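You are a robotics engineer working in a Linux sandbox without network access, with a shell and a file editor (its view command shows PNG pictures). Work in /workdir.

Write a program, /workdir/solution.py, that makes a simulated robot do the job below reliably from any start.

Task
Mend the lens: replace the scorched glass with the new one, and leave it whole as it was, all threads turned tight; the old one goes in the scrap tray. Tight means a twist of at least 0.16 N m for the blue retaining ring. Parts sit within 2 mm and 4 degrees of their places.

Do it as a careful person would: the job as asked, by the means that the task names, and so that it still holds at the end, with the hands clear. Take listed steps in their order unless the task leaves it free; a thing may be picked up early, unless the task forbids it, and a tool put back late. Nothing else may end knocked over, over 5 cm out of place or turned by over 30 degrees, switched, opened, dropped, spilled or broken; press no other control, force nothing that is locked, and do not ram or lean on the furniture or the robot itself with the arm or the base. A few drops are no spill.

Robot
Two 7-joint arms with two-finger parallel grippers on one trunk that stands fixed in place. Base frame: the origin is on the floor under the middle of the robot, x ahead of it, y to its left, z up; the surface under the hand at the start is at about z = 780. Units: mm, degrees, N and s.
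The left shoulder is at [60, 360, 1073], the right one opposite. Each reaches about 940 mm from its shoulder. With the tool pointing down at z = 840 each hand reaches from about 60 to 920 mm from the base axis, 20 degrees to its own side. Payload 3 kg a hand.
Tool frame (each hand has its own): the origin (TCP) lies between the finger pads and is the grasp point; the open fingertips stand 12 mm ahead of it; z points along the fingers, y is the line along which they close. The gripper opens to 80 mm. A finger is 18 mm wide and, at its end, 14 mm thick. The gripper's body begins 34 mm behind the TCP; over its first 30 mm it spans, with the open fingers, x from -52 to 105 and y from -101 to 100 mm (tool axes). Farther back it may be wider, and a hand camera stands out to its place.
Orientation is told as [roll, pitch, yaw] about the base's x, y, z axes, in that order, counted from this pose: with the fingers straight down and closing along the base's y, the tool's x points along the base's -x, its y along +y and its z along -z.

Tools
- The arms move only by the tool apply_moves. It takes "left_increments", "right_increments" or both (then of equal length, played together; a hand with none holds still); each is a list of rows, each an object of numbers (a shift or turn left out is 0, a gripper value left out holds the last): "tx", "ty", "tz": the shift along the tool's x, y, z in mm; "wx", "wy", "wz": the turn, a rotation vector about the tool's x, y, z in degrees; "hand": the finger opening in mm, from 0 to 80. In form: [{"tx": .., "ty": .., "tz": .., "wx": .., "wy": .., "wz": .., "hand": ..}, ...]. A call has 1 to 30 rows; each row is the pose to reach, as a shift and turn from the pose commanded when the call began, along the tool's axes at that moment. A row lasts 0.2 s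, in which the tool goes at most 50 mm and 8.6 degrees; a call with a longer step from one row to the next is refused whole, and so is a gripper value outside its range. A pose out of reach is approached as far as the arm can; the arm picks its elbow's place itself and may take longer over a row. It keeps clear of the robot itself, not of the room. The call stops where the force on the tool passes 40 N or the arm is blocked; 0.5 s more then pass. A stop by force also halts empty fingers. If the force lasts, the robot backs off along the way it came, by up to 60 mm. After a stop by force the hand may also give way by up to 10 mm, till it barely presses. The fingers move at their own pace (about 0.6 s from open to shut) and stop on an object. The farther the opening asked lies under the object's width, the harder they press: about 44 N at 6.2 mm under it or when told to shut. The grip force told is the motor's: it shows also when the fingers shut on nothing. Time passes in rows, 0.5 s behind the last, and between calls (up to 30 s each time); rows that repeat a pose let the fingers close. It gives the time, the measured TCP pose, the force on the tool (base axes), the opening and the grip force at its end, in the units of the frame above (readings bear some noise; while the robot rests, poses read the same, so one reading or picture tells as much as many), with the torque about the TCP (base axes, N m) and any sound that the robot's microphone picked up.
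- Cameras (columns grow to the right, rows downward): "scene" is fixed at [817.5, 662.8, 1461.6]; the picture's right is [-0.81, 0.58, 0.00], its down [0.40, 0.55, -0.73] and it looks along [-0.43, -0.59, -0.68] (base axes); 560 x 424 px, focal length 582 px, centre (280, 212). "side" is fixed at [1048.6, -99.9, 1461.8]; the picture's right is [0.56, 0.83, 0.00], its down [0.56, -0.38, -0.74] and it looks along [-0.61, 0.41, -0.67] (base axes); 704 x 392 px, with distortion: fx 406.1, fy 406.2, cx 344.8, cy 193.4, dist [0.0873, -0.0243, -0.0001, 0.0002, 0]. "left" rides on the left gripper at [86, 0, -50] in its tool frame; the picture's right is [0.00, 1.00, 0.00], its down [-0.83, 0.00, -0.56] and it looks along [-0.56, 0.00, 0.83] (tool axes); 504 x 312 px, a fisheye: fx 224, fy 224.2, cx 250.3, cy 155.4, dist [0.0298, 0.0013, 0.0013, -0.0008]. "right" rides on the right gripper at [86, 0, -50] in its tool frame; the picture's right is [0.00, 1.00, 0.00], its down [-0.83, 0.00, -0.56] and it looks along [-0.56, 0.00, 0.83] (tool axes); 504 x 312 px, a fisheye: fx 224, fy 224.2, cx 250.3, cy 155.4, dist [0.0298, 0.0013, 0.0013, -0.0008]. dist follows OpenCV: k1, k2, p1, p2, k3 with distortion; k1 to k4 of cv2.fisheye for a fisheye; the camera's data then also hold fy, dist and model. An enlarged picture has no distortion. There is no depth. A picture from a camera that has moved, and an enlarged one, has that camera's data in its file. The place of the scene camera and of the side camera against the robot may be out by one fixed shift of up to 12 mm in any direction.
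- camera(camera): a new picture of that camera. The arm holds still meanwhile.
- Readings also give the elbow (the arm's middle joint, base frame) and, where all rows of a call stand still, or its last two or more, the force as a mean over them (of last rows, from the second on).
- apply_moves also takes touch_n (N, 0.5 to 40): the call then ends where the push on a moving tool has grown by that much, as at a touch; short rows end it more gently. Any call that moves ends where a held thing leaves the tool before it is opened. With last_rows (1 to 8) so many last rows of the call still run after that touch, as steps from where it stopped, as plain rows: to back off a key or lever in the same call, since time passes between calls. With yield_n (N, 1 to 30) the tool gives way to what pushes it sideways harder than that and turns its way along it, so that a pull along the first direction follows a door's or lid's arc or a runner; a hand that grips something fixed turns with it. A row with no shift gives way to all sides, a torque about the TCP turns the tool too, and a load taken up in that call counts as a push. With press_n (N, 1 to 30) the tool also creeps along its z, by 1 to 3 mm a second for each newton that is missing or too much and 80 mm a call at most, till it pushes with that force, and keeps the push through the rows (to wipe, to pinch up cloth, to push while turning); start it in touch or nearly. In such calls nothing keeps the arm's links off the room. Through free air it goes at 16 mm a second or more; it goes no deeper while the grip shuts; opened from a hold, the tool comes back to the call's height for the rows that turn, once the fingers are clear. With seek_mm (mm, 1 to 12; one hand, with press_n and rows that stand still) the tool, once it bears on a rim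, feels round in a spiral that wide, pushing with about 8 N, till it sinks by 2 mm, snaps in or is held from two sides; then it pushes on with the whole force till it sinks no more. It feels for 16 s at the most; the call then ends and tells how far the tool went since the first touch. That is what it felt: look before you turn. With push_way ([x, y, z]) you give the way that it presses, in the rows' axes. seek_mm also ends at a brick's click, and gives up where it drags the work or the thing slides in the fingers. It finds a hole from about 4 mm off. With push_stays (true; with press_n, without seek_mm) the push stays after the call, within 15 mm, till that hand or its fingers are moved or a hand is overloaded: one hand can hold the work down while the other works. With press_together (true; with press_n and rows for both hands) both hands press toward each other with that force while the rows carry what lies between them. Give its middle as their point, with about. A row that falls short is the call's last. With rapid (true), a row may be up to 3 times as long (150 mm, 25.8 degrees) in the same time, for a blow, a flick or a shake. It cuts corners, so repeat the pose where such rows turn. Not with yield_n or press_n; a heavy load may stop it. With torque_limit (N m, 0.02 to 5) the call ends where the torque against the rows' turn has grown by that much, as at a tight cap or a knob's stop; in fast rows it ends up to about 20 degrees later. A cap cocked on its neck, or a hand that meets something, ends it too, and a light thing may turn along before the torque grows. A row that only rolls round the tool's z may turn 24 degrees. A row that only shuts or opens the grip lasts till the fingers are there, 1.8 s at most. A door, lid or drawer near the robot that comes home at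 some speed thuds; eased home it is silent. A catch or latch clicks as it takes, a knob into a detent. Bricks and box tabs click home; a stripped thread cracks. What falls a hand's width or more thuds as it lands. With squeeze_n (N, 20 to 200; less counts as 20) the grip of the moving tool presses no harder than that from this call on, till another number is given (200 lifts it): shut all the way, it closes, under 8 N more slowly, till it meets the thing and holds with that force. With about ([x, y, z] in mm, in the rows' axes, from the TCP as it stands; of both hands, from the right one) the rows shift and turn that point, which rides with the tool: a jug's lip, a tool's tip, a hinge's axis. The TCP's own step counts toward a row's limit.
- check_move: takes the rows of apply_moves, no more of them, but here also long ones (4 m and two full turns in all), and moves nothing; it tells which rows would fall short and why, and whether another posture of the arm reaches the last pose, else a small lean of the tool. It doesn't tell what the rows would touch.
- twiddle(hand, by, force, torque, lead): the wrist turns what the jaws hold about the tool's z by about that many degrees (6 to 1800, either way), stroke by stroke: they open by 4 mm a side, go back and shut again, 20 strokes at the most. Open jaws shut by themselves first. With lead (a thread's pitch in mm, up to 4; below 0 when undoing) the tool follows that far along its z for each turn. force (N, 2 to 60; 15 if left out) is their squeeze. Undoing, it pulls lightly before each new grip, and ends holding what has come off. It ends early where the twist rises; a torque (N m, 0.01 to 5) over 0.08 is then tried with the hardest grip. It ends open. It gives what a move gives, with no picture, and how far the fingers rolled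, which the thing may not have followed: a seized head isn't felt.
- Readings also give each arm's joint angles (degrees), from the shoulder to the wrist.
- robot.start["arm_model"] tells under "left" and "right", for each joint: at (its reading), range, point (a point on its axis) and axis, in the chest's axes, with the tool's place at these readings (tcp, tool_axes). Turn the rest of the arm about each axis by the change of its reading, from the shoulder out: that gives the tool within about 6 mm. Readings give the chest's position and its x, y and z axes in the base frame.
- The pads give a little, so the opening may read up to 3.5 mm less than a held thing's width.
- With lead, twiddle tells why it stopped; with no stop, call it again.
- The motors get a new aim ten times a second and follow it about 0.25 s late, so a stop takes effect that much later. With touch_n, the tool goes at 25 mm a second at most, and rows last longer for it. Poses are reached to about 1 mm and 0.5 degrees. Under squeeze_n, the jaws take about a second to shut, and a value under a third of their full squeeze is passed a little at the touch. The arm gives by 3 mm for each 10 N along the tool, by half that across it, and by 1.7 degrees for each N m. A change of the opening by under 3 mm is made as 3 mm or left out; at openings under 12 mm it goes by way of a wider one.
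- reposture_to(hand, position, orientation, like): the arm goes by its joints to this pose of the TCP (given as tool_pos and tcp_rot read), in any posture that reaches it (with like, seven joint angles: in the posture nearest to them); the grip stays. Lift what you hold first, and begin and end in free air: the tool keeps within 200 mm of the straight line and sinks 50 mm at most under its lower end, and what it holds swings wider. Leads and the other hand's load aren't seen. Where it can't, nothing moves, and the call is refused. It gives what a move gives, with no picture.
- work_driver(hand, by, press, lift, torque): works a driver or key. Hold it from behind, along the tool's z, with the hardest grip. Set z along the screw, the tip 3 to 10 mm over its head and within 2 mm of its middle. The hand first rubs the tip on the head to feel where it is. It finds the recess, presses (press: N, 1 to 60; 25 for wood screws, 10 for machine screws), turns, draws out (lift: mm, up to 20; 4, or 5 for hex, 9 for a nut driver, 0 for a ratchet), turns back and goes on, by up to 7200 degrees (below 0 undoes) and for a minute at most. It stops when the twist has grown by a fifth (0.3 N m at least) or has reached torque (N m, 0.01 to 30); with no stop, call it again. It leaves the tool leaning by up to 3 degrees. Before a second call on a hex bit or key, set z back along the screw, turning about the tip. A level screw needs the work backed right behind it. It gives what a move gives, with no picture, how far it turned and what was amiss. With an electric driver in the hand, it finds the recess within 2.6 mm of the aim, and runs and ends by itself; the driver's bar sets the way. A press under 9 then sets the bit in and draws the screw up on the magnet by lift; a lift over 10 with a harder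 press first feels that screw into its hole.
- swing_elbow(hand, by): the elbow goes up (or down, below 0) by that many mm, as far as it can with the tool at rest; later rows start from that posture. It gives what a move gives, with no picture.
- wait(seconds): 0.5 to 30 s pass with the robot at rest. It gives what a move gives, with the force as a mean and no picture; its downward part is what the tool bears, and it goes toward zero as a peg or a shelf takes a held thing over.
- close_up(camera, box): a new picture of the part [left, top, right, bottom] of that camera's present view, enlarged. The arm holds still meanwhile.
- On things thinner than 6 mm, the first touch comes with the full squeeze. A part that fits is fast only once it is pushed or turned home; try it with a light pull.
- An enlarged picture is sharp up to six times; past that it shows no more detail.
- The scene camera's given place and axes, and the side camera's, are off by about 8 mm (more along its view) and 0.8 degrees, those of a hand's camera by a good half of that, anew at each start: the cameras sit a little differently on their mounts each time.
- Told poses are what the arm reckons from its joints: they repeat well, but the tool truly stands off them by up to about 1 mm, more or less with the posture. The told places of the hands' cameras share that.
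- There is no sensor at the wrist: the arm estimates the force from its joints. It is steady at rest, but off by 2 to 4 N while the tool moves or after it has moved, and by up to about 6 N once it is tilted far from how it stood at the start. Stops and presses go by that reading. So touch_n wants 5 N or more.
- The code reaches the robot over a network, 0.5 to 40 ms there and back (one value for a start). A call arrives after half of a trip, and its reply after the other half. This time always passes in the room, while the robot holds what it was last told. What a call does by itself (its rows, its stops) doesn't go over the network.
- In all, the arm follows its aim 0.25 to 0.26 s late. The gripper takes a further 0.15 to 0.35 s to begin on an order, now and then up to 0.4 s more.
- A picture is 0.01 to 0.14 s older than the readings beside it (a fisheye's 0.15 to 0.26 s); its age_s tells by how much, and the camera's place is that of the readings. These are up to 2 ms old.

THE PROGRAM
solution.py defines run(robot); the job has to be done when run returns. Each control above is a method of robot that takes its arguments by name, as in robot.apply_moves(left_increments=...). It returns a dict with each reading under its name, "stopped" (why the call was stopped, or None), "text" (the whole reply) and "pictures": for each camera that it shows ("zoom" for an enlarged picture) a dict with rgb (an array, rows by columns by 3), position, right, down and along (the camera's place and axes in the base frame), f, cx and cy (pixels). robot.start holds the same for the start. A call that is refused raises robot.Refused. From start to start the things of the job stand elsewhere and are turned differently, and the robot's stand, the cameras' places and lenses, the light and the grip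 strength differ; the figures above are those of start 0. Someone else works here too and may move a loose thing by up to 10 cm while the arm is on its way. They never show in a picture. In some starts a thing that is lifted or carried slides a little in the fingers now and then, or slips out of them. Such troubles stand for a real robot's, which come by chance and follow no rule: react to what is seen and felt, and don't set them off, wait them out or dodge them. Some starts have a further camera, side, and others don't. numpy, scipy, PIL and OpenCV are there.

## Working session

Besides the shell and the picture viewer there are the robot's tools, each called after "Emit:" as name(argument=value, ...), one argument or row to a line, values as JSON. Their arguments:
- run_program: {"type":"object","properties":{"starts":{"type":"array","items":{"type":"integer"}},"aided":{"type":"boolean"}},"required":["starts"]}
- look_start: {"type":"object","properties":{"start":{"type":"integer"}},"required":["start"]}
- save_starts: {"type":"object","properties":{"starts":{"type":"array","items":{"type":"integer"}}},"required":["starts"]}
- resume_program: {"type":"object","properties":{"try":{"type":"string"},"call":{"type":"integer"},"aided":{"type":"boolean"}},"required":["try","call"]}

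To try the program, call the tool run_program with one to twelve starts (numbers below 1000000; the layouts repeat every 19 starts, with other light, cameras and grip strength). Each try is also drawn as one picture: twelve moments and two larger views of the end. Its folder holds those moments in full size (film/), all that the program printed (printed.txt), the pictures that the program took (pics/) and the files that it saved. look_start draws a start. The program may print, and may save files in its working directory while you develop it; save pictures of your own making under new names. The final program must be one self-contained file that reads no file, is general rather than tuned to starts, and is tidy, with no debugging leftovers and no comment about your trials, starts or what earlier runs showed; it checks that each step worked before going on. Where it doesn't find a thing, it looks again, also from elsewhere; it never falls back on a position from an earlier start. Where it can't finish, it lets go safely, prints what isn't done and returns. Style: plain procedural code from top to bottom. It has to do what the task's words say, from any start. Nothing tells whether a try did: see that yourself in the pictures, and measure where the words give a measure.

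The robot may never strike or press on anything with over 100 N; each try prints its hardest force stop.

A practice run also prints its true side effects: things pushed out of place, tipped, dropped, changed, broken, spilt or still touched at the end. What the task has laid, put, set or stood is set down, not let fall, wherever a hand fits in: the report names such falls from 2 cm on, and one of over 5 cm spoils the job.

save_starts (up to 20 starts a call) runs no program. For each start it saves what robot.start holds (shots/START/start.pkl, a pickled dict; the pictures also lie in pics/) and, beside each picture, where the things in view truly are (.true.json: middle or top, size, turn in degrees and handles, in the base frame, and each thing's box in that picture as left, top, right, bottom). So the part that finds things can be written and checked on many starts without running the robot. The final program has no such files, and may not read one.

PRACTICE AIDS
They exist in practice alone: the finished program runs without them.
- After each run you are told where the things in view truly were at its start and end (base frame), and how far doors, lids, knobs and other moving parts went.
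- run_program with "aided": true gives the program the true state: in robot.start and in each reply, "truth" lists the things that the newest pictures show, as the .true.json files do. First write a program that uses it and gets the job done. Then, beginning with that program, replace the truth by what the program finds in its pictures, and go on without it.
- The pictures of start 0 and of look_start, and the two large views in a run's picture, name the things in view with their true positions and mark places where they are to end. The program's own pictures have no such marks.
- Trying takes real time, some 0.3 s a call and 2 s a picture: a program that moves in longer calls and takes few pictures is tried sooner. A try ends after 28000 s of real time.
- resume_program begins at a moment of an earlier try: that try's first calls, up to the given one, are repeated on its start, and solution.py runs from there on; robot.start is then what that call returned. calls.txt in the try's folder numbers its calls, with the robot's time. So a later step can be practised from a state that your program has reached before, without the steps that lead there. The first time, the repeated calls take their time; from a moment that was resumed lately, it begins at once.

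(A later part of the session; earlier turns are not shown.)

Emit:
run_program(
  starts=[38,39,41,42,43,44,45,46,47,56,101,102],
)

```text
start 38: the program ran to its end; ended at 534 s after 284 calls; force stops 0; side effects: none; picture: runs/020_start38/film.png
truly, at the start (base frame, mm): lens barrel middle [697.0, 294.0, 817.0], turned -85.0 degrees; new glass middle [587.0, 269.0, 793.0], turned 157.0 degrees; brass pressure ring middle [697.0, 294.0, 866.0], turned -85.0 degrees; blue retaining ring middle [697.0, 294.0, 861.0], turned -85.0 degrees; scorched glass middle [697.0, 294.0, 856.0], turned -85.0 degrees; lens scrap top [631.0, 47.0, 784.0], turned 54.0 degrees; scrap tray middle [631.0, 47.0, 792.0], turned 54.0 degrees; white optics pad middle [557.0, 292.0, 782.0], turned -72.0 degrees; white lot card middle [805.0, 140.0, 781.0], turned -87.0 degrees; grade dial middle [785.0, 528.0, 834.0], turned to -45.0 degrees (shut -45.0, open 45.0); blue reset button middle [788.0, 469.0, 826.0], slid to -0.0 (shut 0.0, open 2.0); extractor switch middle [785.0, 592.0, 834.0], turned to 40.0 degrees (shut -40.0, open 40.0)
truly, at the end (base frame, mm): lens barrel middle [697.0, 294.0, 817.0], turned -85.0 degrees; new glass middle [698.0, 294.0, 856.0], turned 157.0 degrees; brass pressure ring middle [699.0, 295.0, 866.0], turned -81.0 degrees; blue retaining ring middle [697.0, 294.0, 861.0], turned -177.0 degrees; scorched glass middle [630.0, 47.0, 792.0], turned -100.0 degrees; lens scrap top [631.0, 47.0, 784.0], turned 54.0 degrees; white optics pad middle [557.0, 292.0, 782.0], turned -72.0 degrees
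truly, parts that move: grade dial turns from -45 (shut) to 45 (open) degrees: -45 at the start, -45 to -45 on the way, -45 at the end; blue reset button slides from 0 (shut) to 2 (open) mm: -0 at the start, -0 to -0 on the way, -0 at the end; extractor switch turns from -40 (shut) to 40 (open) degrees: 40 at the start, 40 to 40 on the way, 40 at the end; keyboard drawer slides from 0 (shut) to 240 (open) mm: 0 at the start, 0 to 0 on the way, 0 at the end; bench scale tare button slides from 0 (shut) to 2 (open) mm: -0 at the start, -0 to -0 on the way, -0 at the end; gauge plunger slides from 0 (shut) to 10 (open) mm: -0 at the start, -0 to -0 on the way, -0 at the end
The lens is mended, and the scorched glass is in the scrap tray.

start 39: the program ran to its end; ended at 518 s after 276 calls; force stops 0; side effects: none; picture: runs/020_start39/film.png
truly, at the start (base frame, mm): lens barrel middle [734.0, 122.0, 817.0], turned -101.0 degrees; new glass middle [766.0, 273.0, 788.0], turned 125.0 degrees; brass pressure ring middle [734.0, 122.0, 866.0], turned -101.0 degrees; blue retaining ring middle [734.0, 122.0, 861.0], turned -101.0 degrees; scorched glass middle [734.0, 122.0, 856.0], turned -101.0 degrees; lens scrap top [600.0, 94.0, 784.0], turned -108.0 degrees; white optics pad middle [615.0, 215.0, 782.0], turned -90.0 degrees; scrap tray middle [600.0, 94.0, 792.0], turned -108.0 degrees
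truly, at the end (base frame, mm): lens barrel middle [734.0, 122.0, 817.0], turned -102.0 degrees; new glass middle [735.0, 122.0, 856.0], turned 166.0 degrees; brass pressure ring middle [736.0, 122.0, 866.0], turned -96.0 degrees; blue retaining ring middle [734.0, 122.0, 861.0], turned -141.0 degrees; scorched glass middle [598.0, 94.0, 792.0], turned -102.0 degrees; lens scrap top [600.0, 94.0, 784.0], turned -108.0 degrees; white optics pad middle [615.0, 215.0, 782.0], turned -90.0 degrees
truly, parts that move: blue reset button slides from 0 (shut) to 2 (open) mm: -0 at the start, -0 to -0 on the way, -0 at the end; grade dial turns from -45 (shut) to 45 (open) degrees: -45 at the start, -45 to -45 on the way, -45 at the end; keyboard drawer slides from 0 (shut) to 240 (open) mm: 0 at the start, 0 to 0 on the way, 0 at the end; gauge plunger slides from 0 (shut) to 10 (open) mm: -0 at the start, -0 to -0 on the way, -0 at the end; extractor switch turns from -40 (shut) to 40 (open) degrees: 40 at the start, 40 to 40 on the way, 40 at the end; gauge needle turns from 0 (shut) to 342 (open) degrees: -0 at the start, -0 to -0 on the way, -0 at the end
The lens is mended, and the scorched glass is in the scrap tray.

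start 41: the program ran to its end; ended at 313 s after 201 calls; force stops 0; side effects: none; picture: runs/020_start41/film.png
truly, at the start (base frame, mm): lens barrel middle [771.0, 82.0, 817.0], turned -100.0 degrees; new glass middle [771.0, 298.0, 791.0], turned 102.0 degrees; brass pressure ring middle [771.0, 82.0, 866.0], turned -100.0 degrees; blue retaining ring middle [771.0, 82.0, 861.0], turned -100.0 degrees; scorched glass middle [771.0, 82.0, 856.0], turned -100.0 degrees; lens scrap top [710.0, -70.0, 784.0], turned -90.0 degrees; scrap tray middle [710.0, -70.0, 792.0], turned -90.0 degrees; white optics pad middle [781.0, 247.0, 782.0], turned -113.0 degrees
truly, at the end (base frame, mm): lens barrel middle [771.0, 82.0, 817.0], turned -100.0 degrees; new glass middle [771.0, 298.0, 791.0], turned 102.0 degrees; brass pressure ring middle [770.0, 82.0, 866.0], turned -100.0 degrees; blue retaining ring middle [681.0, 182.0, 809.0], turned 132.0 degrees; scorched glass middle [770.0, 82.0, 856.0], turned -100.0 degrees; lens scrap top [710.0, -70.0, 784.0], turned -90.0 degrees
truly, parts that move: keyboard drawer slides from 0 (shut) to 240 (open) mm: 0 at the start, 0 to 0 on the way, 0 at the end; blue reset button slides from 0 (shut) to 2 (open) mm: -0 at the start, -0 to -0 on the way, -0 at the end; gauge plunger slides from 0 (shut) to 10 (open) mm: -0 at the start, -0 to -0 on the way, -0 at the end; grade dial turns from -45 (shut) to 45 (open) degrees: -45 at the start, -45 to -45 on the way, -45 at the end; extractor switch turns from -40 (shut) to 40 (open) degrees: 40 at the start, 40 to 40 on the way, 40 at the end
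Not done: unscrew the blue retaining ring; take off the brass pressure ring; put the scorched glass in the scrap tray; set the new glass in the barrel; put the brass pressure ring back; screw the blue retaining ring tight

start 42: the program ran to its end; ended at 532 s after 279 calls; force stops 0; side effects: none; picture: runs/020_start42/film.png
truly, at the start (base frame, mm): lens barrel middle [771.0, -51.0, 817.0], turned -89.0 degrees; new glass middle [624.0, 71.0, 791.0], turned -125.0 degrees; brass pressure ring middle [771.0, -51.0, 866.0], turned -89.0 degrees; blue retaining ring middle [771.0, -51.0, 861.0], turned -89.0 degrees; scorched glass middle [771.0, -51.0, 856.0], turned -89.0 degrees; lens scrap top [660.0, -170.0, 784.0], turned -90.0 degrees; white optics pad middle [665.0, 115.0, 782.0], turned -90.0 degrees; scrap tray middle [660.0, -170.0, 792.0], turned -90.0 degrees; blue reset button middle [888.0, 319.0, 826.0], slid to -0.0 (shut 0.0, open 2.0); grade dial middle [885.0, 378.0, 834.0], turned to -45.0 degrees (shut -45.0, open 45.0)
truly, at the end (base frame, mm): lens barrel middle [771.0, -51.0, 817.0], turned -90.0 degrees; new glass middle [772.0, -51.0, 856.0], turned -154.0 degrees; brass pressure ring middle [772.0, -51.0, 866.0], turned -114.0 degrees; blue retaining ring middle [771.0, -51.0, 861.0], turned -123.0 degrees; scorched glass middle [659.0, -170.0, 792.0], turned -95.0 degrees; lens scrap top [660.0, -170.0, 784.0], turned -90.0 degrees
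truly, parts that move: blue reset button slides from 0 (shut) to 2 (open) mm: -0 at the start, -0 to -0 on the way, -0 at the end; grade dial turns from -45 (shut) to 45 (open) degrees: -45 at the start, -45 to -45 on the way, -45 at the end; keyboard drawer slides from 0 (shut) to 240 (open) mm: 0 at the start, 0 to 0 on the way, 0 at the end; gauge plunger slides from 0 (shut) to 10 (open) mm: -0 at the start, -0 to -0 on the way, -0 at the end
The lens is mended, and the scorched glass is in the scrap tray.

start 43: the program ran to its end; ended at 537 s after 286 calls; force stops 0; side effects: none; picture: runs/020_start43/film.png
truly, at the start (base frame, mm): lens barrel middle [654.0, 57.0, 817.0], turned -95.0 degrees; new glass middle [547.0, 70.0, 788.0], turned 138.0 degrees; brass pressure ring middle [654.0, 57.0, 866.0], turned -95.0 degrees; blue retaining ring middle [654.0, 57.0, 861.0], turned -95.0 degrees; scorched glass middle [654.0, 57.0, 856.0], turned -95.0 degrees; lens scrap top [610.0, -120.0, 784.0], turned -90.0 degrees; scrap tray middle [610.0, -120.0, 792.0], turned -90.0 degrees; white optics pad middle [615.0, 165.0, 782.0], turned -90.0 degrees
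truly, at the end (base frame, mm): lens barrel middle [654.0, 57.0, 817.0], turned -95.0 degrees; new glass middle [655.0, 57.0, 856.0], turned 115.0 degrees; brass pressure ring middle [655.0, 56.0, 866.0], turned -96.0 degrees; blue retaining ring middle [654.0, 57.0, 861.0], turned -51.0 degrees; scorched glass middle [611.0, -120.0, 792.0], turned -102.0 degrees; lens scrap top [610.0, -120.0, 784.0], turned -90.0 degrees
truly, parts that move: gauge plunger slides from 0 (shut) to 10 (open) mm: -0 at the start, -0 to -0 on the way, -0 at the end; blue reset button slides from 0 (shut) to 2 (open) mm: -0 at the start, -0 to -0 on the way, -0 at the end; keyboard drawer slides from 0 (shut) to 240 (open) mm: 0 at the start, 0 to 0 on the way, 0 at the end; grade dial turns from -45 (shut) to 45 (open) degrees: -45 at the start, -45 to -45 on the way, -45 at the end; extractor switch turns from -40 (shut) to 40 (open) degrees: 40 at the start, 40 to 40 on the way, 40 at the end; gauge needle turns from 0 (shut) to 342 (open) degrees: -0 at the start, -0 to -0 on the way, -0 at the end
The lens is mended, and the scorched glass is in the scrap tray.

start 44: the program ran to its end; ended at 554 s after 284 calls; force stops 0; side effects: none; picture: runs/020_start44/film.png
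truly, at the start (base frame, mm): lens barrel middle [737.0, -37.0, 817.0], turned -86.0 degrees; new glass middle [652.0, 247.0, 788.0], turned -88.0 degrees; brass pressure ring middle [737.0, -37.0, 866.0], turned -86.0 degrees; blue retaining ring middle [737.0, -37.0, 861.0], turned -86.0 degrees; scorched glass middle [737.0, -37.0, 856.0], turned -86.0 degrees; lens scrap top [685.0, 82.0, 784.0], turned 2.0 degrees; white optics pad middle [715.0, 215.0, 782.0], turned -90.0 degrees; scrap tray middle [685.0, 82.0, 792.0], turned 2.0 degrees; blue reset button middle [938.0, 419.0, 826.0], slid to -0.0 (shut 0.0, open 2.0); grade dial middle [935.0, 478.0, 834.0], turned to -45.0 degrees (shut -45.0, open 45.0)
truly, at the end (base frame, mm): lens barrel middle [737.0, -37.0, 817.0], turned -86.0 degrees; new glass middle [737.0, -37.0, 856.0], turned -92.0 degrees; brass pressure ring middle [737.0, -37.0, 866.0], turned -84.0 degrees; blue retaining ring middle [737.0, -37.0, 861.0], turned -117.0 degrees; scorched glass middle [684.0, 80.0, 792.0], turned -147.0 degrees; lens scrap top [685.0, 82.0, 784.0], turned 2.0 degrees
truly, parts that move: blue reset button slides from 0 (shut) to 2 (open) mm: -0 at the start, -0 to -0 on the way, -0 at the end; grade dial turns from -45 (shut) to 45 (open) degrees: -45 at the start, -45 to -45 on the way, -45 at the end; gauge plunger slides from 0 (shut) to 10 (open) mm: -0 at the start, -0 to -0 on the way, -0 at the end; keyboard drawer slides from 0 (shut) to 240 (open) mm: 0 at the start, 0 to 0 on the way, 0 at the end; extractor switch turns from -40 (shut) to 40 (open) degrees: 40 at the start, 40 to 40 on the way, 40 at the end; gauge needle turns from 0 (shut) to 342 (open) degrees: -0 at the start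, -0 to -0 on the way, -0 at the end
The lens is mended, and the scorched glass is in the scrap tray.

start 45: the program ran to its end; ended at 532 s after 279 calls; force stops 0; side effects: none; picture: runs/020_start45/film.png
truly, at the start (base frame, mm): lens barrel middle [636.0, 223.0, 817.0], turned -105.0 degrees; new glass middle [509.0, 263.0, 792.0], turned -153.0 degrees; brass pressure ring middle [636.0, 223.0, 866.0], turned -105.0 degrees; blue retaining ring middle [636.0, 223.0, 861.0], turned -105.0 degrees; scorched glass middle [636.0, 223.0, 856.0], turned -105.0 degrees; lens scrap top [616.0, 48.0, 784.0], turned -62.0 degrees; enamel mug middle [860.0, -220.0, 910.0], turned 110.0 degrees; scrap tray middle [616.0, 48.0, 792.0], turned -62.0 degrees; blue reset button middle [738.0, 469.0, 826.0], slid to -0.0 (shut 0.0, open 2.0); grade dial middle [735.0, 528.0, 834.0], turned to -45.0 degrees (shut -45.0, open 45.0); extractor switch middle [735.0, 593.0, 834.0], turned to 40.0 degrees (shut -40.0, open 40.0); white optics pad middle [501.0, 214.0, 782.0], turned -85.0 degrees; white lot card middle [755.0, 140.0, 781.0], turned -87.0 degrees; ink pad middle [800.0, 310.0, 788.0], turned -90.0 degrees; rubber stamp middle [830.0, 409.0, 819.0], turned -90.0 degrees; keyboard drawer middle [558.0, 430.0, 650.0], slid to 0.0 (shut 0.0, open 240.0)
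truly, at the end (base frame, mm): lens barrel middle [636.0, 222.0, 817.0], turned -104.0 degrees; new glass middle [636.0, 222.0, 856.0], turned -153.0 degrees; brass pressure ring middle [637.0, 222.0, 866.0], turned -89.0 degrees; blue retaining ring middle [636.0, 222.0, 861.0], turned -75.0 degrees; scorched glass middle [615.0, 48.0, 792.0], turned -115.0 degrees; lens scrap top [616.0, 48.0, 784.0], turned -62.0 degrees; white optics pad middle [500.0, 214.0, 782.0], turned -85.0 degrees; blue reset button middle [738.0, 469.0, 826.0], slid to -0.0 (shut 0.0, open 2.0); grade dial middle [735.0, 528.0, 834.0], turned to -45.0 degrees (shut -45.0, open 45.0)
truly, parts that move: blue reset button slides from 0 (shut) to 2 (open) mm: -0 at the start, -0 to -0 on the way, -0 at the end; grade dial turns from -45 (shut) to 45 (open) degrees: -45 at the start, -45 to -45 on the way, -45 at the end; extractor switch turns from -40 (shut) to 40 (open) degrees: 40 at the start, 40 to 40 on the way, 40 at the end; keyboard drawer slides from 0 (shut) to 240 (open) mm: 0 at the start, 0 to 0 on the way, 0 at the end; gauge plunger slides from 0 (shut) to 10 (open) mm: -0 at the start, -0 to -0 on the way, -0 at the end; bench scale tare button slides from 0 (shut) to 2 (open) mm: -0 at the start, -0 to -0 on the way, -0 at the end
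The lens is mended, and the scorched glass is in the scrap tray.

start 46: the program ran to its end; ended at 547 s after 302 calls; force stops 0; side effects: none; picture: runs/020_start46/film.png
truly, at the start (base frame, mm): lens barrel middle [777.0, 145.0, 817.0], turned -91.0 degrees; new glass middle [595.0, 223.0, 788.0], turned 21.0 degrees; brass pressure ring middle [777.0, 145.0, 866.0], turned -91.0 degrees; blue retaining ring middle [777.0, 145.0, 861.0], turned -91.0 degrees; scorched glass middle [777.0, 145.0, 856.0], turned -91.0 degrees; lens scrap top [646.0, 112.0, 784.0], turned -102.0 degrees; white optics pad middle [665.0, 265.0, 782.0], turned -90.0 degrees; scrap tray middle [646.0, 112.0, 792.0], turned -102.0 degrees; blue reset button middle [888.0, 469.0, 826.0], slid to -0.0 (shut 0.0, open 2.0); grade dial middle [885.0, 528.0, 834.0], turned to -45.0 degrees (shut -45.0, open 45.0); keyboard drawer middle [708.0, 430.0, 650.0], slid to 0.0 (shut 0.0, open 240.0); extractor switch middle [885.0, 593.0, 834.0], turned to 40.0 degrees (shut -40.0, open 40.0)
truly, at the end (base frame, mm): lens barrel middle [777.0, 145.0, 817.0], turned -92.0 degrees; new glass middle [778.0, 146.0, 856.0], turned 1.0 degrees; brass pressure ring middle [778.0, 146.0, 866.0], turned -82.0 degrees; blue retaining ring middle [777.0, 145.0, 861.0], turned -135.0 degrees; scorched glass middle [646.0, 112.0, 792.0], turned -93.0 degrees; lens scrap top [646.0, 112.0, 784.0], turned -102.0 degrees; white optics pad middle [665.0, 265.0, 782.0], turned -90.0 degrees
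truly, parts that move: blue reset button slides from 0 (shut) to 2 (open) mm: -0 at the start, -0 to -0 on the way, -0 at the end; grade dial turns from -45 (shut) to 45 (open) degrees: -45 at the start, -45 to -45 on the way, -45 at the end; keyboard drawer slides from 0 (shut) to 240 (open) mm: 0 at the start, 0 to 0 on the way, 0 at the end; extractor switch turns from -40 (shut) to 40 (open) degrees: 40 at the start, 40 to 40 on the way, 40 at the end; gauge plunger slides from 0 (shut) to 10 (open) mm: -0 at the start, -0 to -0 on the way, -0 at the end; gauge needle turns from 0 (shut) to 342 (open) degrees: -0 at the start, -0 to -0 on the way, -0 at the end
The lens is mended, and the scorched glass is in the scrap tray.

start 47: the program ran to its end; ended at 545 s after 291 calls; force stops 0; side effects: none; picture: runs/020_start47/film.png
truly, at the start (base frame, mm): lens barrel middle [714.0, 152.0, 817.0], turned -92.0 degrees; new glass middle [816.0, 185.0, 788.0], turned 80.0 degrees; brass pressure ring middle [714.0, 152.0, 866.0], turned -92.0 degrees; blue retaining ring middle [714.0, 152.0, 861.0], turned -92.0 degrees; scorched glass middle [714.0, 152.0, 856.0], turned -92.0 degrees; lens scrap top [710.0, -20.0, 784.0], turned -90.0 degrees; scrap tray middle [710.0, -20.0, 792.0], turned -90.0 degrees; white optics pad middle [715.0, 265.0, 782.0], turned -90.0 degrees
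truly, at the end (base frame, mm): lens barrel middle [714.0, 153.0, 817.0], turned -92.0 degrees; new glass middle [715.0, 152.0, 856.0], turned -142.0 degrees; brass pressure ring middle [715.0, 152.0, 866.0], turned -92.0 degrees; blue retaining ring middle [714.0, 153.0, 861.0], turned -155.0 degrees; scorched glass middle [709.0, -22.0, 792.0], turned -150.0 degrees; lens scrap top [710.0, -20.0, 784.0], turned -90.0 degrees
truly, parts that move: keyboard drawer slides from 0 (shut) to 240 (open) mm: 0 at the start, 0 to 0 on the way, 0 at the end; grade dial turns from -45 (shut) to 45 (open) degrees: -45 at the start, -45 to -45 on the way, -45 at the end; blue reset button slides from 0 (shut) to 2 (open) mm: -0 at the start, -0 to -0 on the way, -0 at the end; extractor switch turns from -40 (shut) to 40 (open) degrees: 40 at the start, 40 to 40 on the way, 40 at the end; gauge plunger slides from 0 (shut) to 10 (open) mm: -0 at the start, -0 to -0 on the way, -0 at the end; bench scale tare button slides from 0 (shut) to 2 (open) mm: -0 at the start, -0 to -0 on the way, -0 at the end
The lens is mended, and the scorched glass is in the scrap tray.

start 56: the program ran to its end; ended at 524 s after 283 calls; force stops 0; side effects: none; picture: runs/020_start56/film.png
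truly, at the start (base frame, mm): lens barrel middle [635.0, 111.0, 817.0], turned -90.0 degrees; new glass middle [464.0, 143.0, 791.0], turned 45.0 degrees; brass pressure ring middle [635.0, 111.0, 866.0], turned -90.0 degrees; blue retaining ring middle [635.0, 111.0, 861.0], turned -90.0 degrees; scorched glass middle [635.0, 111.0, 856.0], turned -90.0 degrees; lens scrap top [510.0, -120.0, 784.0], turned -90.0 degrees; scrap tray middle [510.0, -120.0, 792.0], turned -90.0 degrees; white optics pad middle [512.0, 191.0, 782.0], turned -96.0 degrees; enamel mug middle [860.0, -320.0, 910.0], turned 110.0 degrees; blue reset button middle [738.0, 369.0, 826.0], slid to -0.0 (shut 0.0, open 2.0); white lot card middle [755.0, 40.0, 781.0], turned -87.0 degrees; grade dial middle [735.0, 428.0, 834.0], turned to -45.0 degrees (shut -45.0, open 45.0); extractor switch middle [735.0, 492.0, 834.0], turned to 40.0 degrees (shut -40.0, open 40.0); ink pad middle [800.0, 210.0, 788.0], turned -90.0 degrees; rubber stamp middle [830.0, 309.0, 819.0], turned -90.0 degrees; dark piston middle [953.0, 18.0, 822.0], turned 60.0 degrees
truly, at the end (base frame, mm): lens barrel middle [635.0, 111.0, 817.0], turned -90.0 degrees; new glass middle [634.0, 110.0, 856.0], turned -9.0 degrees; brass pressure ring middle [635.0, 110.0, 866.0], turned -91.0 degrees; blue retaining ring middle [635.0, 111.0, 861.0], turned -123.0 degrees; scorched glass middle [510.0, -119.0, 792.0], turned -150.0 degrees; lens scrap top [510.0, -120.0, 784.0], turned -90.0 degrees; white optics pad middle [512.0, 191.0, 782.0], turned -96.0 degrees; grade dial middle [735.0, 428.0, 834.0], turned to -45.0 degrees (shut -45.0, open 45.0); scrap tray middle [510.0, -120.0, 792.0], turned -90.0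 degrees; blue reset button middle [738.0, 369.0, 826.0], slid to -0.0 (shut 0.0, open 2.0); extractor switch middle [735.0, 492.0, 834.0], turned to 40.0 degrees (shut -40.0, open 40.0)
truly, parts that move: blue reset button slides from 0 (shut) to 2 (open) mm: -0 at the start, -0 to -0 on the way, -0 at the end; grade dial turns from -45 (shut) to 45 (open) degrees: -45 at the start, -45 to -45 on the way, -45 at the end; extractor switch turns from -40 (shut) to 40 (open) degrees: 40 at the start, 40 to 40 on the way, 40 at the end; gauge plunger slides from 0 (shut) to 10 (open) mm: -0 at the start, -0 to -0 on the way, -0 at the end; keyboard drawer slides from 0 (shut) to 240 (open) mm: 0 at the start, 0 to 0 on the way, 0 at the end; bench scale tare button slides from 0 (shut) to 2 (open) mm: -0 at the start, -0 to -0 on the way, -0 at the end; gauge needle turns from 0 (shut) to 342 (open) degrees: -0 at the start, -0 to -0 on the way, -0 at the end
The lens is mended, and the scorched glass is in the scrap tray.

start 101: the program ran to its end; ended at 556 s after 281 calls; force stops 0; side effects: none; picture: runs/020_start101/film.png
truly, at the start (base frame, mm): lens barrel middle [737.0, -37.0, 817.0], turned -86.0 degrees; new glass middle [652.0, 247.0, 788.0], turned -88.0 degrees; brass pressure ring middle [737.0, -37.0, 866.0], turned -86.0 degrees; blue retaining ring middle [737.0, -37.0, 861.0], turned -86.0 degrees; scorched glass middle [737.0, -37.0, 856.0], turned -86.0 degrees; lens scrap top [685.0, 82.0, 784.0], turned 2.0 degrees; white optics pad middle [715.0, 215.0, 782.0], turned -90.0 degrees; scrap tray middle [685.0, 82.0, 792.0], turned 2.0 degrees
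truly, at the end (base frame, mm): lens barrel middle [737.0, -37.0, 817.0], turned -86.0 degrees; new glass middle [737.0, -37.0, 856.0], turned -113.0 degrees; brass pressure ring middle [738.0, -36.0, 866.0], turned -96.0 degrees; blue retaining ring middle [737.0, -37.0, 861.0], turned -96.0 degrees; scorched glass middle [683.0, 80.0, 792.0], turned -150.0 degrees; lens scrap top [685.0, 82.0, 784.0], turned 2.0 degrees
truly, parts that move: gauge plunger slides from 0 (shut) to 10 (open) mm: -0 at the start, -0 to -0 on the way, -0 at the end; blue reset button slides from 0 (shut) to 2 (open) mm: -0 at the start, -0 to -0 on the way, -0 at the end; keyboard drawer slides from 0 (shut) to 240 (open) mm: 0 at the start, 0 to 0 on the way, 0 at the end; grade dial turns from -45 (shut) to 45 (open) degrees: -45 at the start, -45 to -45 on the way, -45 at the end; extractor switch turns from -40 (shut) to 40 (open) degrees: 40 at the start, 40 to 40 on the way, 40 at the end; gauge needle turns from 0 (shut) to 342 (open) degrees: -0 at the start, -0 to -0 on the way, -0 at the end
The lens is mended, and the scorched glass is in the scrap tray.

start 102: the program ran to its end; ended at 563 s after 302 calls; force stops 0; side effects: none; picture: runs/020_start102/film.png
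truly, at the start (base frame, mm): lens barrel middle [637.0, 223.0, 817.0], turned -105.0 degrees; new glass middle [509.0, 263.0, 792.0], turned -153.0 degrees; brass pressure ring middle [636.0, 223.0, 866.0], turned -105.0 degrees; blue retaining ring middle [637.0, 223.0, 861.0], turned -105.0 degrees; scorched glass middle [636.0, 223.0, 856.0], turned -105.0 degrees; lens scrap top [616.0, 48.0, 784.0], turned -62.0 degrees; scrap tray middle [616.0, 48.0, 792.0], turned -62.0 degrees; white optics pad middle [501.0, 214.0, 782.0], turned -85.0 degrees; white lot card middle [755.0, 140.0, 781.0], turned -87.0 degrees; enamel mug middle [860.0, -220.0, 910.0], turned 110.0 degrees
truly, at the end (base frame, mm): lens barrel middle [636.0, 223.0, 817.0], turned -107.0 degrees; new glass middle [637.0, 223.0, 856.0], turned -161.0 degrees; brass pressure ring middle [637.0, 223.0, 866.0], turned -108.0 degrees; blue retaining ring middle [636.0, 223.0, 861.0], turned -68.0 degrees; scorched glass middle [615.0, 48.0, 792.0], turned -116.0 degrees; lens scrap top [616.0, 48.0, 784.0], turned -62.0 degrees; white optics pad middle [501.0, 214.0, 782.0], turned -85.0 degrees; blue reset button middle [738.0, 469.0, 826.0], slid to -0.0 (shut 0.0, open 2.0); grade dial middle [735.0, 528.0, 834.0], turned to -45.0 degrees (shut -45.0, open 45.0)
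truly, parts that move: blue reset button slides from 0 (shut) to 2 (open) mm: -0 at the start, -0 to -0 on the way, -0 at the end; grade dial turns from -45 (shut) to 45 (open) degrees: -45 at the start, -45 to -45 on the way, -45 at the end; keyboard drawer slides from 0 (shut) to 240 (open) mm: 0 at the start, 0 to 0 on the way, 0 at the end; extractor switch turns from -40 (shut) to 40 (open) degrees: 40 at the start, 40 to 40 on the way, 40 at the end; bench scale tare button slides from 0 (shut) to 2 (open) mm: -0 at the start, -0 to -0 on the way, -0 at the end; gauge plunger slides from 0 (shut) to 10 (open) mm: -0 at the start, -0 to -0 on the way, -0 at the end; gauge needle turns from 0 (shut) to 342 (open) degrees: -0 at the start, -0 to -0 on the way, -0 at the end
The lens is mended, and the scorched glass is in the scrap tray.
```

```bash
cd /workdir && ls && cat build.sh && wc -l dev/p*.py && cat dev/p0_head.py dev/p1_vision.py
```

```text
__pycache__
build.sh
dev
dev_v1
dev_v2
mont.py
pics
rep.sh
runs
shots
sol_018.py
solution.py
start0
tab.py
#!/bin/bash
cd /workdir
if [ "$1" = final ]; then cat dev/p[0-9]_*.py > solution.py; else cat dev/p[0-9]_*.py dev/hooks.py $1 > solution.py; fi
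python3 -m py_compile solution.py
   46 dev/p0_head.py
  234 dev/p1_vision.py
  144 dev/p2_motion.py
  196 dev/p3_look.py
  227 dev/p4_work.py
  130 dev/p5_main.py
  977 total
"""Mend the lens: take the stack apart, scrap the scorched glass, build it up with the new one."""

import cv2
import numpy as np
from scipy.optimize import least_squares
from scipy.spatial.transform import Rotation

UP = np.array([0.0, 0.0, 1.0])

# The round parts, in mm: radii of the hole, the flat top face and the wall; whole height;
# height of the top face over the bench in the assembled lens; how deep the fingers take it.
PARTS = {
    "blue ring": dict(hole=18.0, face=27.0, wall=29.0, height=34.0, seated=98.0, grip=15.5),
    "brass ring": dict(hole=13.5, face=20.2, wall=21.0, height=15.0, seated=94.0, grip=8.5),
    "scorched glass": dict(hole=17.0, face=20.0, wall=21.0, height=16.0, seated=84.0, grip=8.5),
    "new glass": dict(hole=17.0, face=20.0, wall=21.0, height=16.0, seated=84.0, grip=8.5),
    "neck": dict(hole=21.6, face=24.3, wall=25.0, height=74.0, seated=74.0, grip=0.0),
}
STEPS = (
    ("blue ring", "bench", "unscrew the blue retaining ring"),
    ("brass ring", "bench", "take off the brass pressure ring"),
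    ("scorched glass", "tray", "put the scorched glass in the scrap tray"),
    ("new glass", "lens", "set the new glass in the barrel"),
    ("brass ring", "lens", "put the brass pressure ring back"),
    ("blue ring", "lens", "screw the blue retaining ring tight"),
)
SPOKES = 120
BENCH = 780.0
TRAY = dict(short=95.0, long=100.0, height=24.0, floor=4.0)
MAP_CELL = 4.0
BENCH_MAP = np.stack(np.meshgrid(np.arange(250, 1050, MAP_CELL), np.arange(-600, 700, MAP_CELL), [BENCH]), -1)[:, :, 0]

HANDS = ("left", "right")
SIDE = {"left": 1, "right": -1}
SHOULDER = {"left": np.array([60.0, 360.0]), "right": np.array([60.0, -360.0])}
REACH = 796.0
FINGERTIP = 12.0
TRAVEL_HEIGHT = BENCH + 155.0
TOUCH = 6.0
SQUEEZE = 60.0
PITCH = 1.5
STROKE = 130.0
TIGHT = 0.28

# What the program knows: the last readings, the cameras, the places of things, the lens's parts.
known = {}


# ---------------------------------------------------------------- camera geometry

def project(picture, points):
    """Pixel coordinates of base-frame points; points behind the camera fall off the picture."""
    offset = np.asarray(points, float) - picture["position"]
    x, y, z = offset @ picture["right"], offset @ picture["down"], offset @ picture["along"]
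    if picture.get("model") == "fisheye":
        k = picture["dist"]
        radius = np.hypot(x, y) + 1e-9
        angle = np.arctan2(radius, z)
        square = angle ** 2
        scale = angle * (1 + square * (k[0] + square * (k[1] + square * (k[2] + square * k[3])))) / radius
        scale = np.where(angle < 1.3, scale, 1e3)
    else:
        scale = 1 / np.maximum(z, 1e-3)
        if "dist" in picture:
            square = np.minimum((x * x + y * y) * scale ** 2, 1.5)
            scale = scale * (1 + square * (picture["dist"][0] + square * picture["dist"][1]))
    return np.stack([picture["cx"] + picture["f"] * x * scale,
                     picture["cy"] + picture.get("fy", picture["f"]) * y * scale], -1)


def in_picture(picture, pixels, margin=2):
    rows, columns = picture["rgb"].shape[:2]
    return ((pixels >= margin) & (pixels < [columns - 1 - margin, rows - 1 - margin])).all(-1)


def remounted(picture, mount):
    """The picture with its camera shifted and turned by a mounting error (camera axes; mm, degrees)."""
    axes = np.column_stack([picture["right"], picture["down"], picture["along"]])
    right, down, along = (axes @ Rotation.from_rotvec(mount[3:], degrees=True).as_matrix()).T
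    return dict(picture, position=picture["position"] + axes @ mount[:3], right=right, down=down, along=along)


def colours_at(picture, points):
    """Colours seen at a two-dimensional array of points, and which of the points are in view."""
    if "smooth" not in picture:
        picture["smooth"] = cv2.GaussianBlur(picture["rgb"].astype(np.float32), (0, 0), 0.8)
    pixels = project(picture, points).astype(np.float32)
    colours = cv2.remap(picture["smooth"], pixels[..., 0], pixels[..., 1], cv2.INTER_LINEAR,
                        borderMode=cv2.BORDER_REPLICATE)
    return colours, in_picture(picture, pixels)


def plane_axes(axis):
    first = np.cross([0.0, 1.0, 0.0], axis)
    first /= np.linalg.norm(first)
    return first, np.cross(axis, first)


def plane_grid(centre, axis, half, cell):
    """A square grid of points on the plane through centre at right angles to axis."""
    steps = np.arange(-int(half / cell), int(half / cell) + 1) * cell
    first, second = plane_axes(axis)
    return centre + steps[None, :, None] * first + steps[:, None, None] * second


def spokes(axis, count):
    first, second = plane_axes(axis)
    angles = np.linspace(0, 2 * np.pi, count, endpoint=False)
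    return np.outer(np.cos(angles), first) + np.outer(np.sin(angles), second)


def leaned(axis, about_x, about_y):
    return Rotation.from_rotvec([about_x, about_y, 0.0], degrees=True).apply(axis)


def angle_between(first, second):
    return float(np.degrees(np.arccos(np.clip(first @ second, -1, 1))))


# ---------------------------------------------------------------- finding round parts

def face_likeness(name, colours):
    """From 0 to 1: how well colours suit the top face of a part."""
    red, green, blue = np.moveaxis(colours + 4.0, -1, 0)
    top = np.maximum(np.maximum(red, green), blue)
    if name == "blue ring":
        return np.clip(((blue - red) / top - 0.25) / 0.2, 0, 1)
    glare = np.clip((np.minimum(red, green) - 225) / 20, 0, 1)
    if name == "brass ring":
        return np.maximum(np.clip(((np.minimum(red, green) - blue) / top - 0.1) / 0.15, 0, 1), glare)
    tint = (top - np.minimum(np.minimum(red, green), blue)) / top
    return np.clip((0.4 - tint) / 0.15, 0, 1) * np.clip((top - 50) / 50, 0, 1)


def rim_candidates(picture, name, centre, axis, span, cell, count):
    """The places on one plane where edges and colour look most like the part's top face."""
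    part = PARTS[name]
    reach = part["face"] + 3 * cell
    grid = plane_grid(centre, axis, span + reach, cell)
    colours, visible = colours_at(picture, grid)
    slope = cv2.Sobel(colours, -1, 1, 0) / 8 + 1j * cv2.Sobel(colours, -1, 0, 1) / 8
    bearing = (slope ** 2).sum(2)
    bearing *= visible / (np.abs(bearing) + 30)

    x, y, _ = np.moveaxis(plane_grid(np.zeros(3), UP, reach, cell), -1, 0)
    radius = np.hypot(x, y)
    rims = [np.exp(-0.5 * ((radius - part[key]) / cell) ** 2) for key in ("hole", "face")]
    face = np.exp(-((2 * radius - part["hole"] - part["face"]) / (part["face"] - part["hole"]) * 1.5) ** 4)
    face /= face.sum()
    pattern = (0.6 * rims[0] / rims[0].sum() + 0.4 * rims[1] / rims[1].sum()) * np.exp(2j * np.arctan2(y, x))

    def correlate(image, kernel):
        return cv2.matchTemplate(image.astype(np.float32), kernel.astype(np.float32), cv2.TM_CCORR)

    score = correlate(bearing.real, pattern.real) + correlate(bearing.imag, pattern.imag)
    score *= correlate(face_likeness(name, colours) * visible, face) ** 2
    peaks = np.argwhere((score >= cv2.dilate(score, np.ones((5, 5)))) & (score > 0.03))
    peaks = sorted(peaks, key=lambda peak: -score[tuple(peak)])[:count]
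    border = len(x) // 2
    return [(float(score[row, column]), grid[row + border, column + border], axis) for row, column in peaks]


def rim_rays(picture, centre, axis, radius, window):
    """Viewing rays through the strongest edge within window of a circle, spoke by spoke."""
    step = 0.05
    outward = spokes(axis, 3 * SPOKES)
    radii = radius + np.arange(-window - 4 * step, window + 4.5 * step, step)
    colours, visible = colours_at(picture, centre + radii[:, None, None] * outward)
    colours = colours.reshape(len(radii), SPOKES, 3, 3).mean(2)
    contrast = np.linalg.norm(colours[6:] - colours[:-6], axis=2)
    peak, spoke = contrast[1:-1].argmax(0) + 1, np.arange(SPOKES)
    before, top, after = contrast[peak - 1, spoke], contrast[peak, spoke], contrast[peak + 1, spoke]
    found = (top >= before) & (top >= after) & (top > 5) & visible[:, 1::3].all(0)
    shift = np.clip(0.5 * (before - after) / np.minimum(before - 2 * top + after, -1e-6), -0.5, 0.5)
    points = centre + (radii[peak + 3] + step * shift)[:, None] * outward[1::3]
    return (points - picture["position"])[found]


def ray_radii(origin, rays, centre, axis):
    """How far from centre the rays meet the plane of a top face."""
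    length = ((centre - origin) @ axis) / (rays @ axis)
    return np.linalg.norm(origin + length[:, None] * rays - centre, axis=1)


def fit_rims(picture, name, centre, axis, may_lean):
    """Refine a part's pose on the two rims of its top face; the score is the share of rim found."""
    radii = PARTS[name]["hole"], PARTS[name]["face"]
    unknowns = np.r_[centre, 0.0, 0.0, 0.0]

    def misfit(values):
        normal = leaned(axis, *values[3:5])
        misses = [ray_radii(picture["position"], found, values[:3], normal) - radius - sign * values[5]
                  for found, radius, sign in zip(rays, radii, (-1, 1))]
        return np.concatenate(misses + [values[3:5] * (0.01 if may_lean else 3.0), [2 * values[5]]])

    for window in (1.0, 0.6, 0.35, 0.35):
        rays = [rim_rays(picture, unknowns[:3], leaned(axis, *unknowns[3:5]), radius, window) for radius in radii]
        if len(rays[0]) < SPOKES / 5:
            return None
        result = least_squares(misfit, unknowns, loss="cauchy", f_scale=window / 4, max_nfev=12)
        unknowns = result.x
    centre, axis = unknowns[:3], leaned(axis, *unknowns[3:5])
    pixel = np.linalg.norm(centre - picture["position"]) / picture["f"]
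    hits = np.exp(-0.5 * (result.fun[:-3] / np.clip(0.7 * pixel, 0.13, 0.25)) ** 2)
    score = (0.6 * hits[:len(rays[0])].sum() + 0.4 * hits[len(rays[0]):].sum()) / SPOKES
    margin = min(0.3 + 3 * pixel, 0.35 * (radii[1] - radii[0]))
    band = np.linspace(radii[0] + margin, radii[1] - margin, 8)
    colours, visible = colours_at(picture, centre + band[:, None, None] * spokes(axis, SPOKES))
    plain = np.mean(np.linalg.norm(np.diff(colours, axis=0), axis=2).max(0) < 25)
    score *= plain * np.mean(face_likeness(name, colours) * visible) ** 0.5
    return dict(centre=centre, axis=axis, score=float(score), rays=rays)


def measure(picture, name, centre, span, depths=(0.0,), axes=(UP,), may_lean=False):
    """The best fit of a part's top face near centre, tried at several depths along the line of sight."""
    sight = centre - picture["position"]
    sight /= abs(sight @ axes[0])
    candidates = [candidate for depth in depths for axis in axes
                  for candidate in rim_candidates(picture, name, centre + depth * sight, axis, span, 0.5, 2)]
    candidates.sort(key=lambda candidate: -candidate[0])
    best = None
    for _, place, axis in candidates[:8]:
        fit = fit_rims(picture, name, place, axis, may_lean)
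        if fit and (best is None or fit["score"] > best["score"]):
            best = fit
        if best and best["score"] > 0.85:
            break
    return best


def scorched_share(picture, fit):
    """The share of a glass that shows brown."""
    face_colour, _ = colours_at(picture, fit["centre"] + 18.5 * spokes(fit["axis"], SPOKES)[None])
    pane = fit["centre"] - 7.0 * fit["axis"] + np.arange(9.0, 15.0)[:, None, None] * spokes(fit["axis"], SPOKES)
    colours, _ = colours_at(picture, pane)
    red, green, blue = np.moveaxis((colours + 4) / np.median(face_colour[0] + 4, axis=0), -1, 0)
    return float(np.mean((red > 1.1 * green) & (red > 1.25 * blue)))


# ---------------------------------------------------------------- finding the tray and free bench

def find_tray(picture):
    """The middle of the yellow tray's floor, or None."""
    cell = 2.0
    middle = BENCH_MAP.mean((0, 1))
    outline = True
    for height in (3.0, TRAY["height"] - 1):
        grid = plane_grid(middle + height * UP, UP, 560, cell)
        colours, visible = colours_at(picture, grid)
        red, green, blue = np.moveaxis(colours + 4.0, -1, 0)
        yellow = visible & (red > 50) & (blue < 0.68 * green) & (green > 0.55 * red) & (green < 1.1 * red)
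        filled = np.zeros(yellow.shape, np.uint8)
        closed = cv2.morphologyEx(yellow.astype(np.uint8), cv2.MORPH_CLOSE, np.ones((3, 3), np.uint8))
        cv2.drawContours(filled, cv2.findContours(closed, cv2.RETR_EXTERNAL, cv2.CHAIN_APPROX_SIMPLE)[0], -1, 1, -1)
        outline = outline & filled
    outline = cv2.morphologyEx(outline, cv2.MORPH_OPEN, np.ones((7, 7), np.uint8))
    best = None
    for contour in cv2.findContours(outline, cv2.RETR_EXTERNAL, cv2.CHAIN_APPROX_SIMPLE)[0]:
        (column, row), sides, _ = cv2.minAreaRect(contour)
        short, long = (np.sort(sides) + 1) * cell
        misfit = max(abs(short - TRAY["short"]), abs(long - TRAY["long"]))
        if misfit < 12 and cv2.contourArea(contour) > 0.7 * sides[0] * sides[1] and (best is None or misfit < best[0]):
            best = misfit, np.r_[grid[0, 0, :2] + cell * np.array([column, row]), BENCH + TRAY["floor"]]


def bench_tones(picture):
    """Brightness and two colour ratios, as logarithms, for each cell of the bench map."""
    colours, visible = colours_at(picture, BENCH_MAP)
    red, green, blue = np.moveaxis(np.log(colours + 6.0), -1, 0)
    return np.stack([green, red - green, blue - green], -1), visible


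def bare_bench(tones, usual):
    """The cells that have the bench's usual colour and no edge in them."""
    alike = (np.abs(tones - usual) < [0.75, 0.11, 0.12]).all(-1)
    spread = cv2.morphologyEx(tones[..., 0], cv2.MORPH_GRADIENT, np.ones((3, 3), np.uint8))
    taken = (~alike | (spread > 0.3)).astype(np.uint8)
    count, labels, sizes, _ = cv2.connectedComponentsWithStats(taken)
    return (taken == 0) | (sizes[labels, cv2.CC_STAT_AREA] < 22)
```

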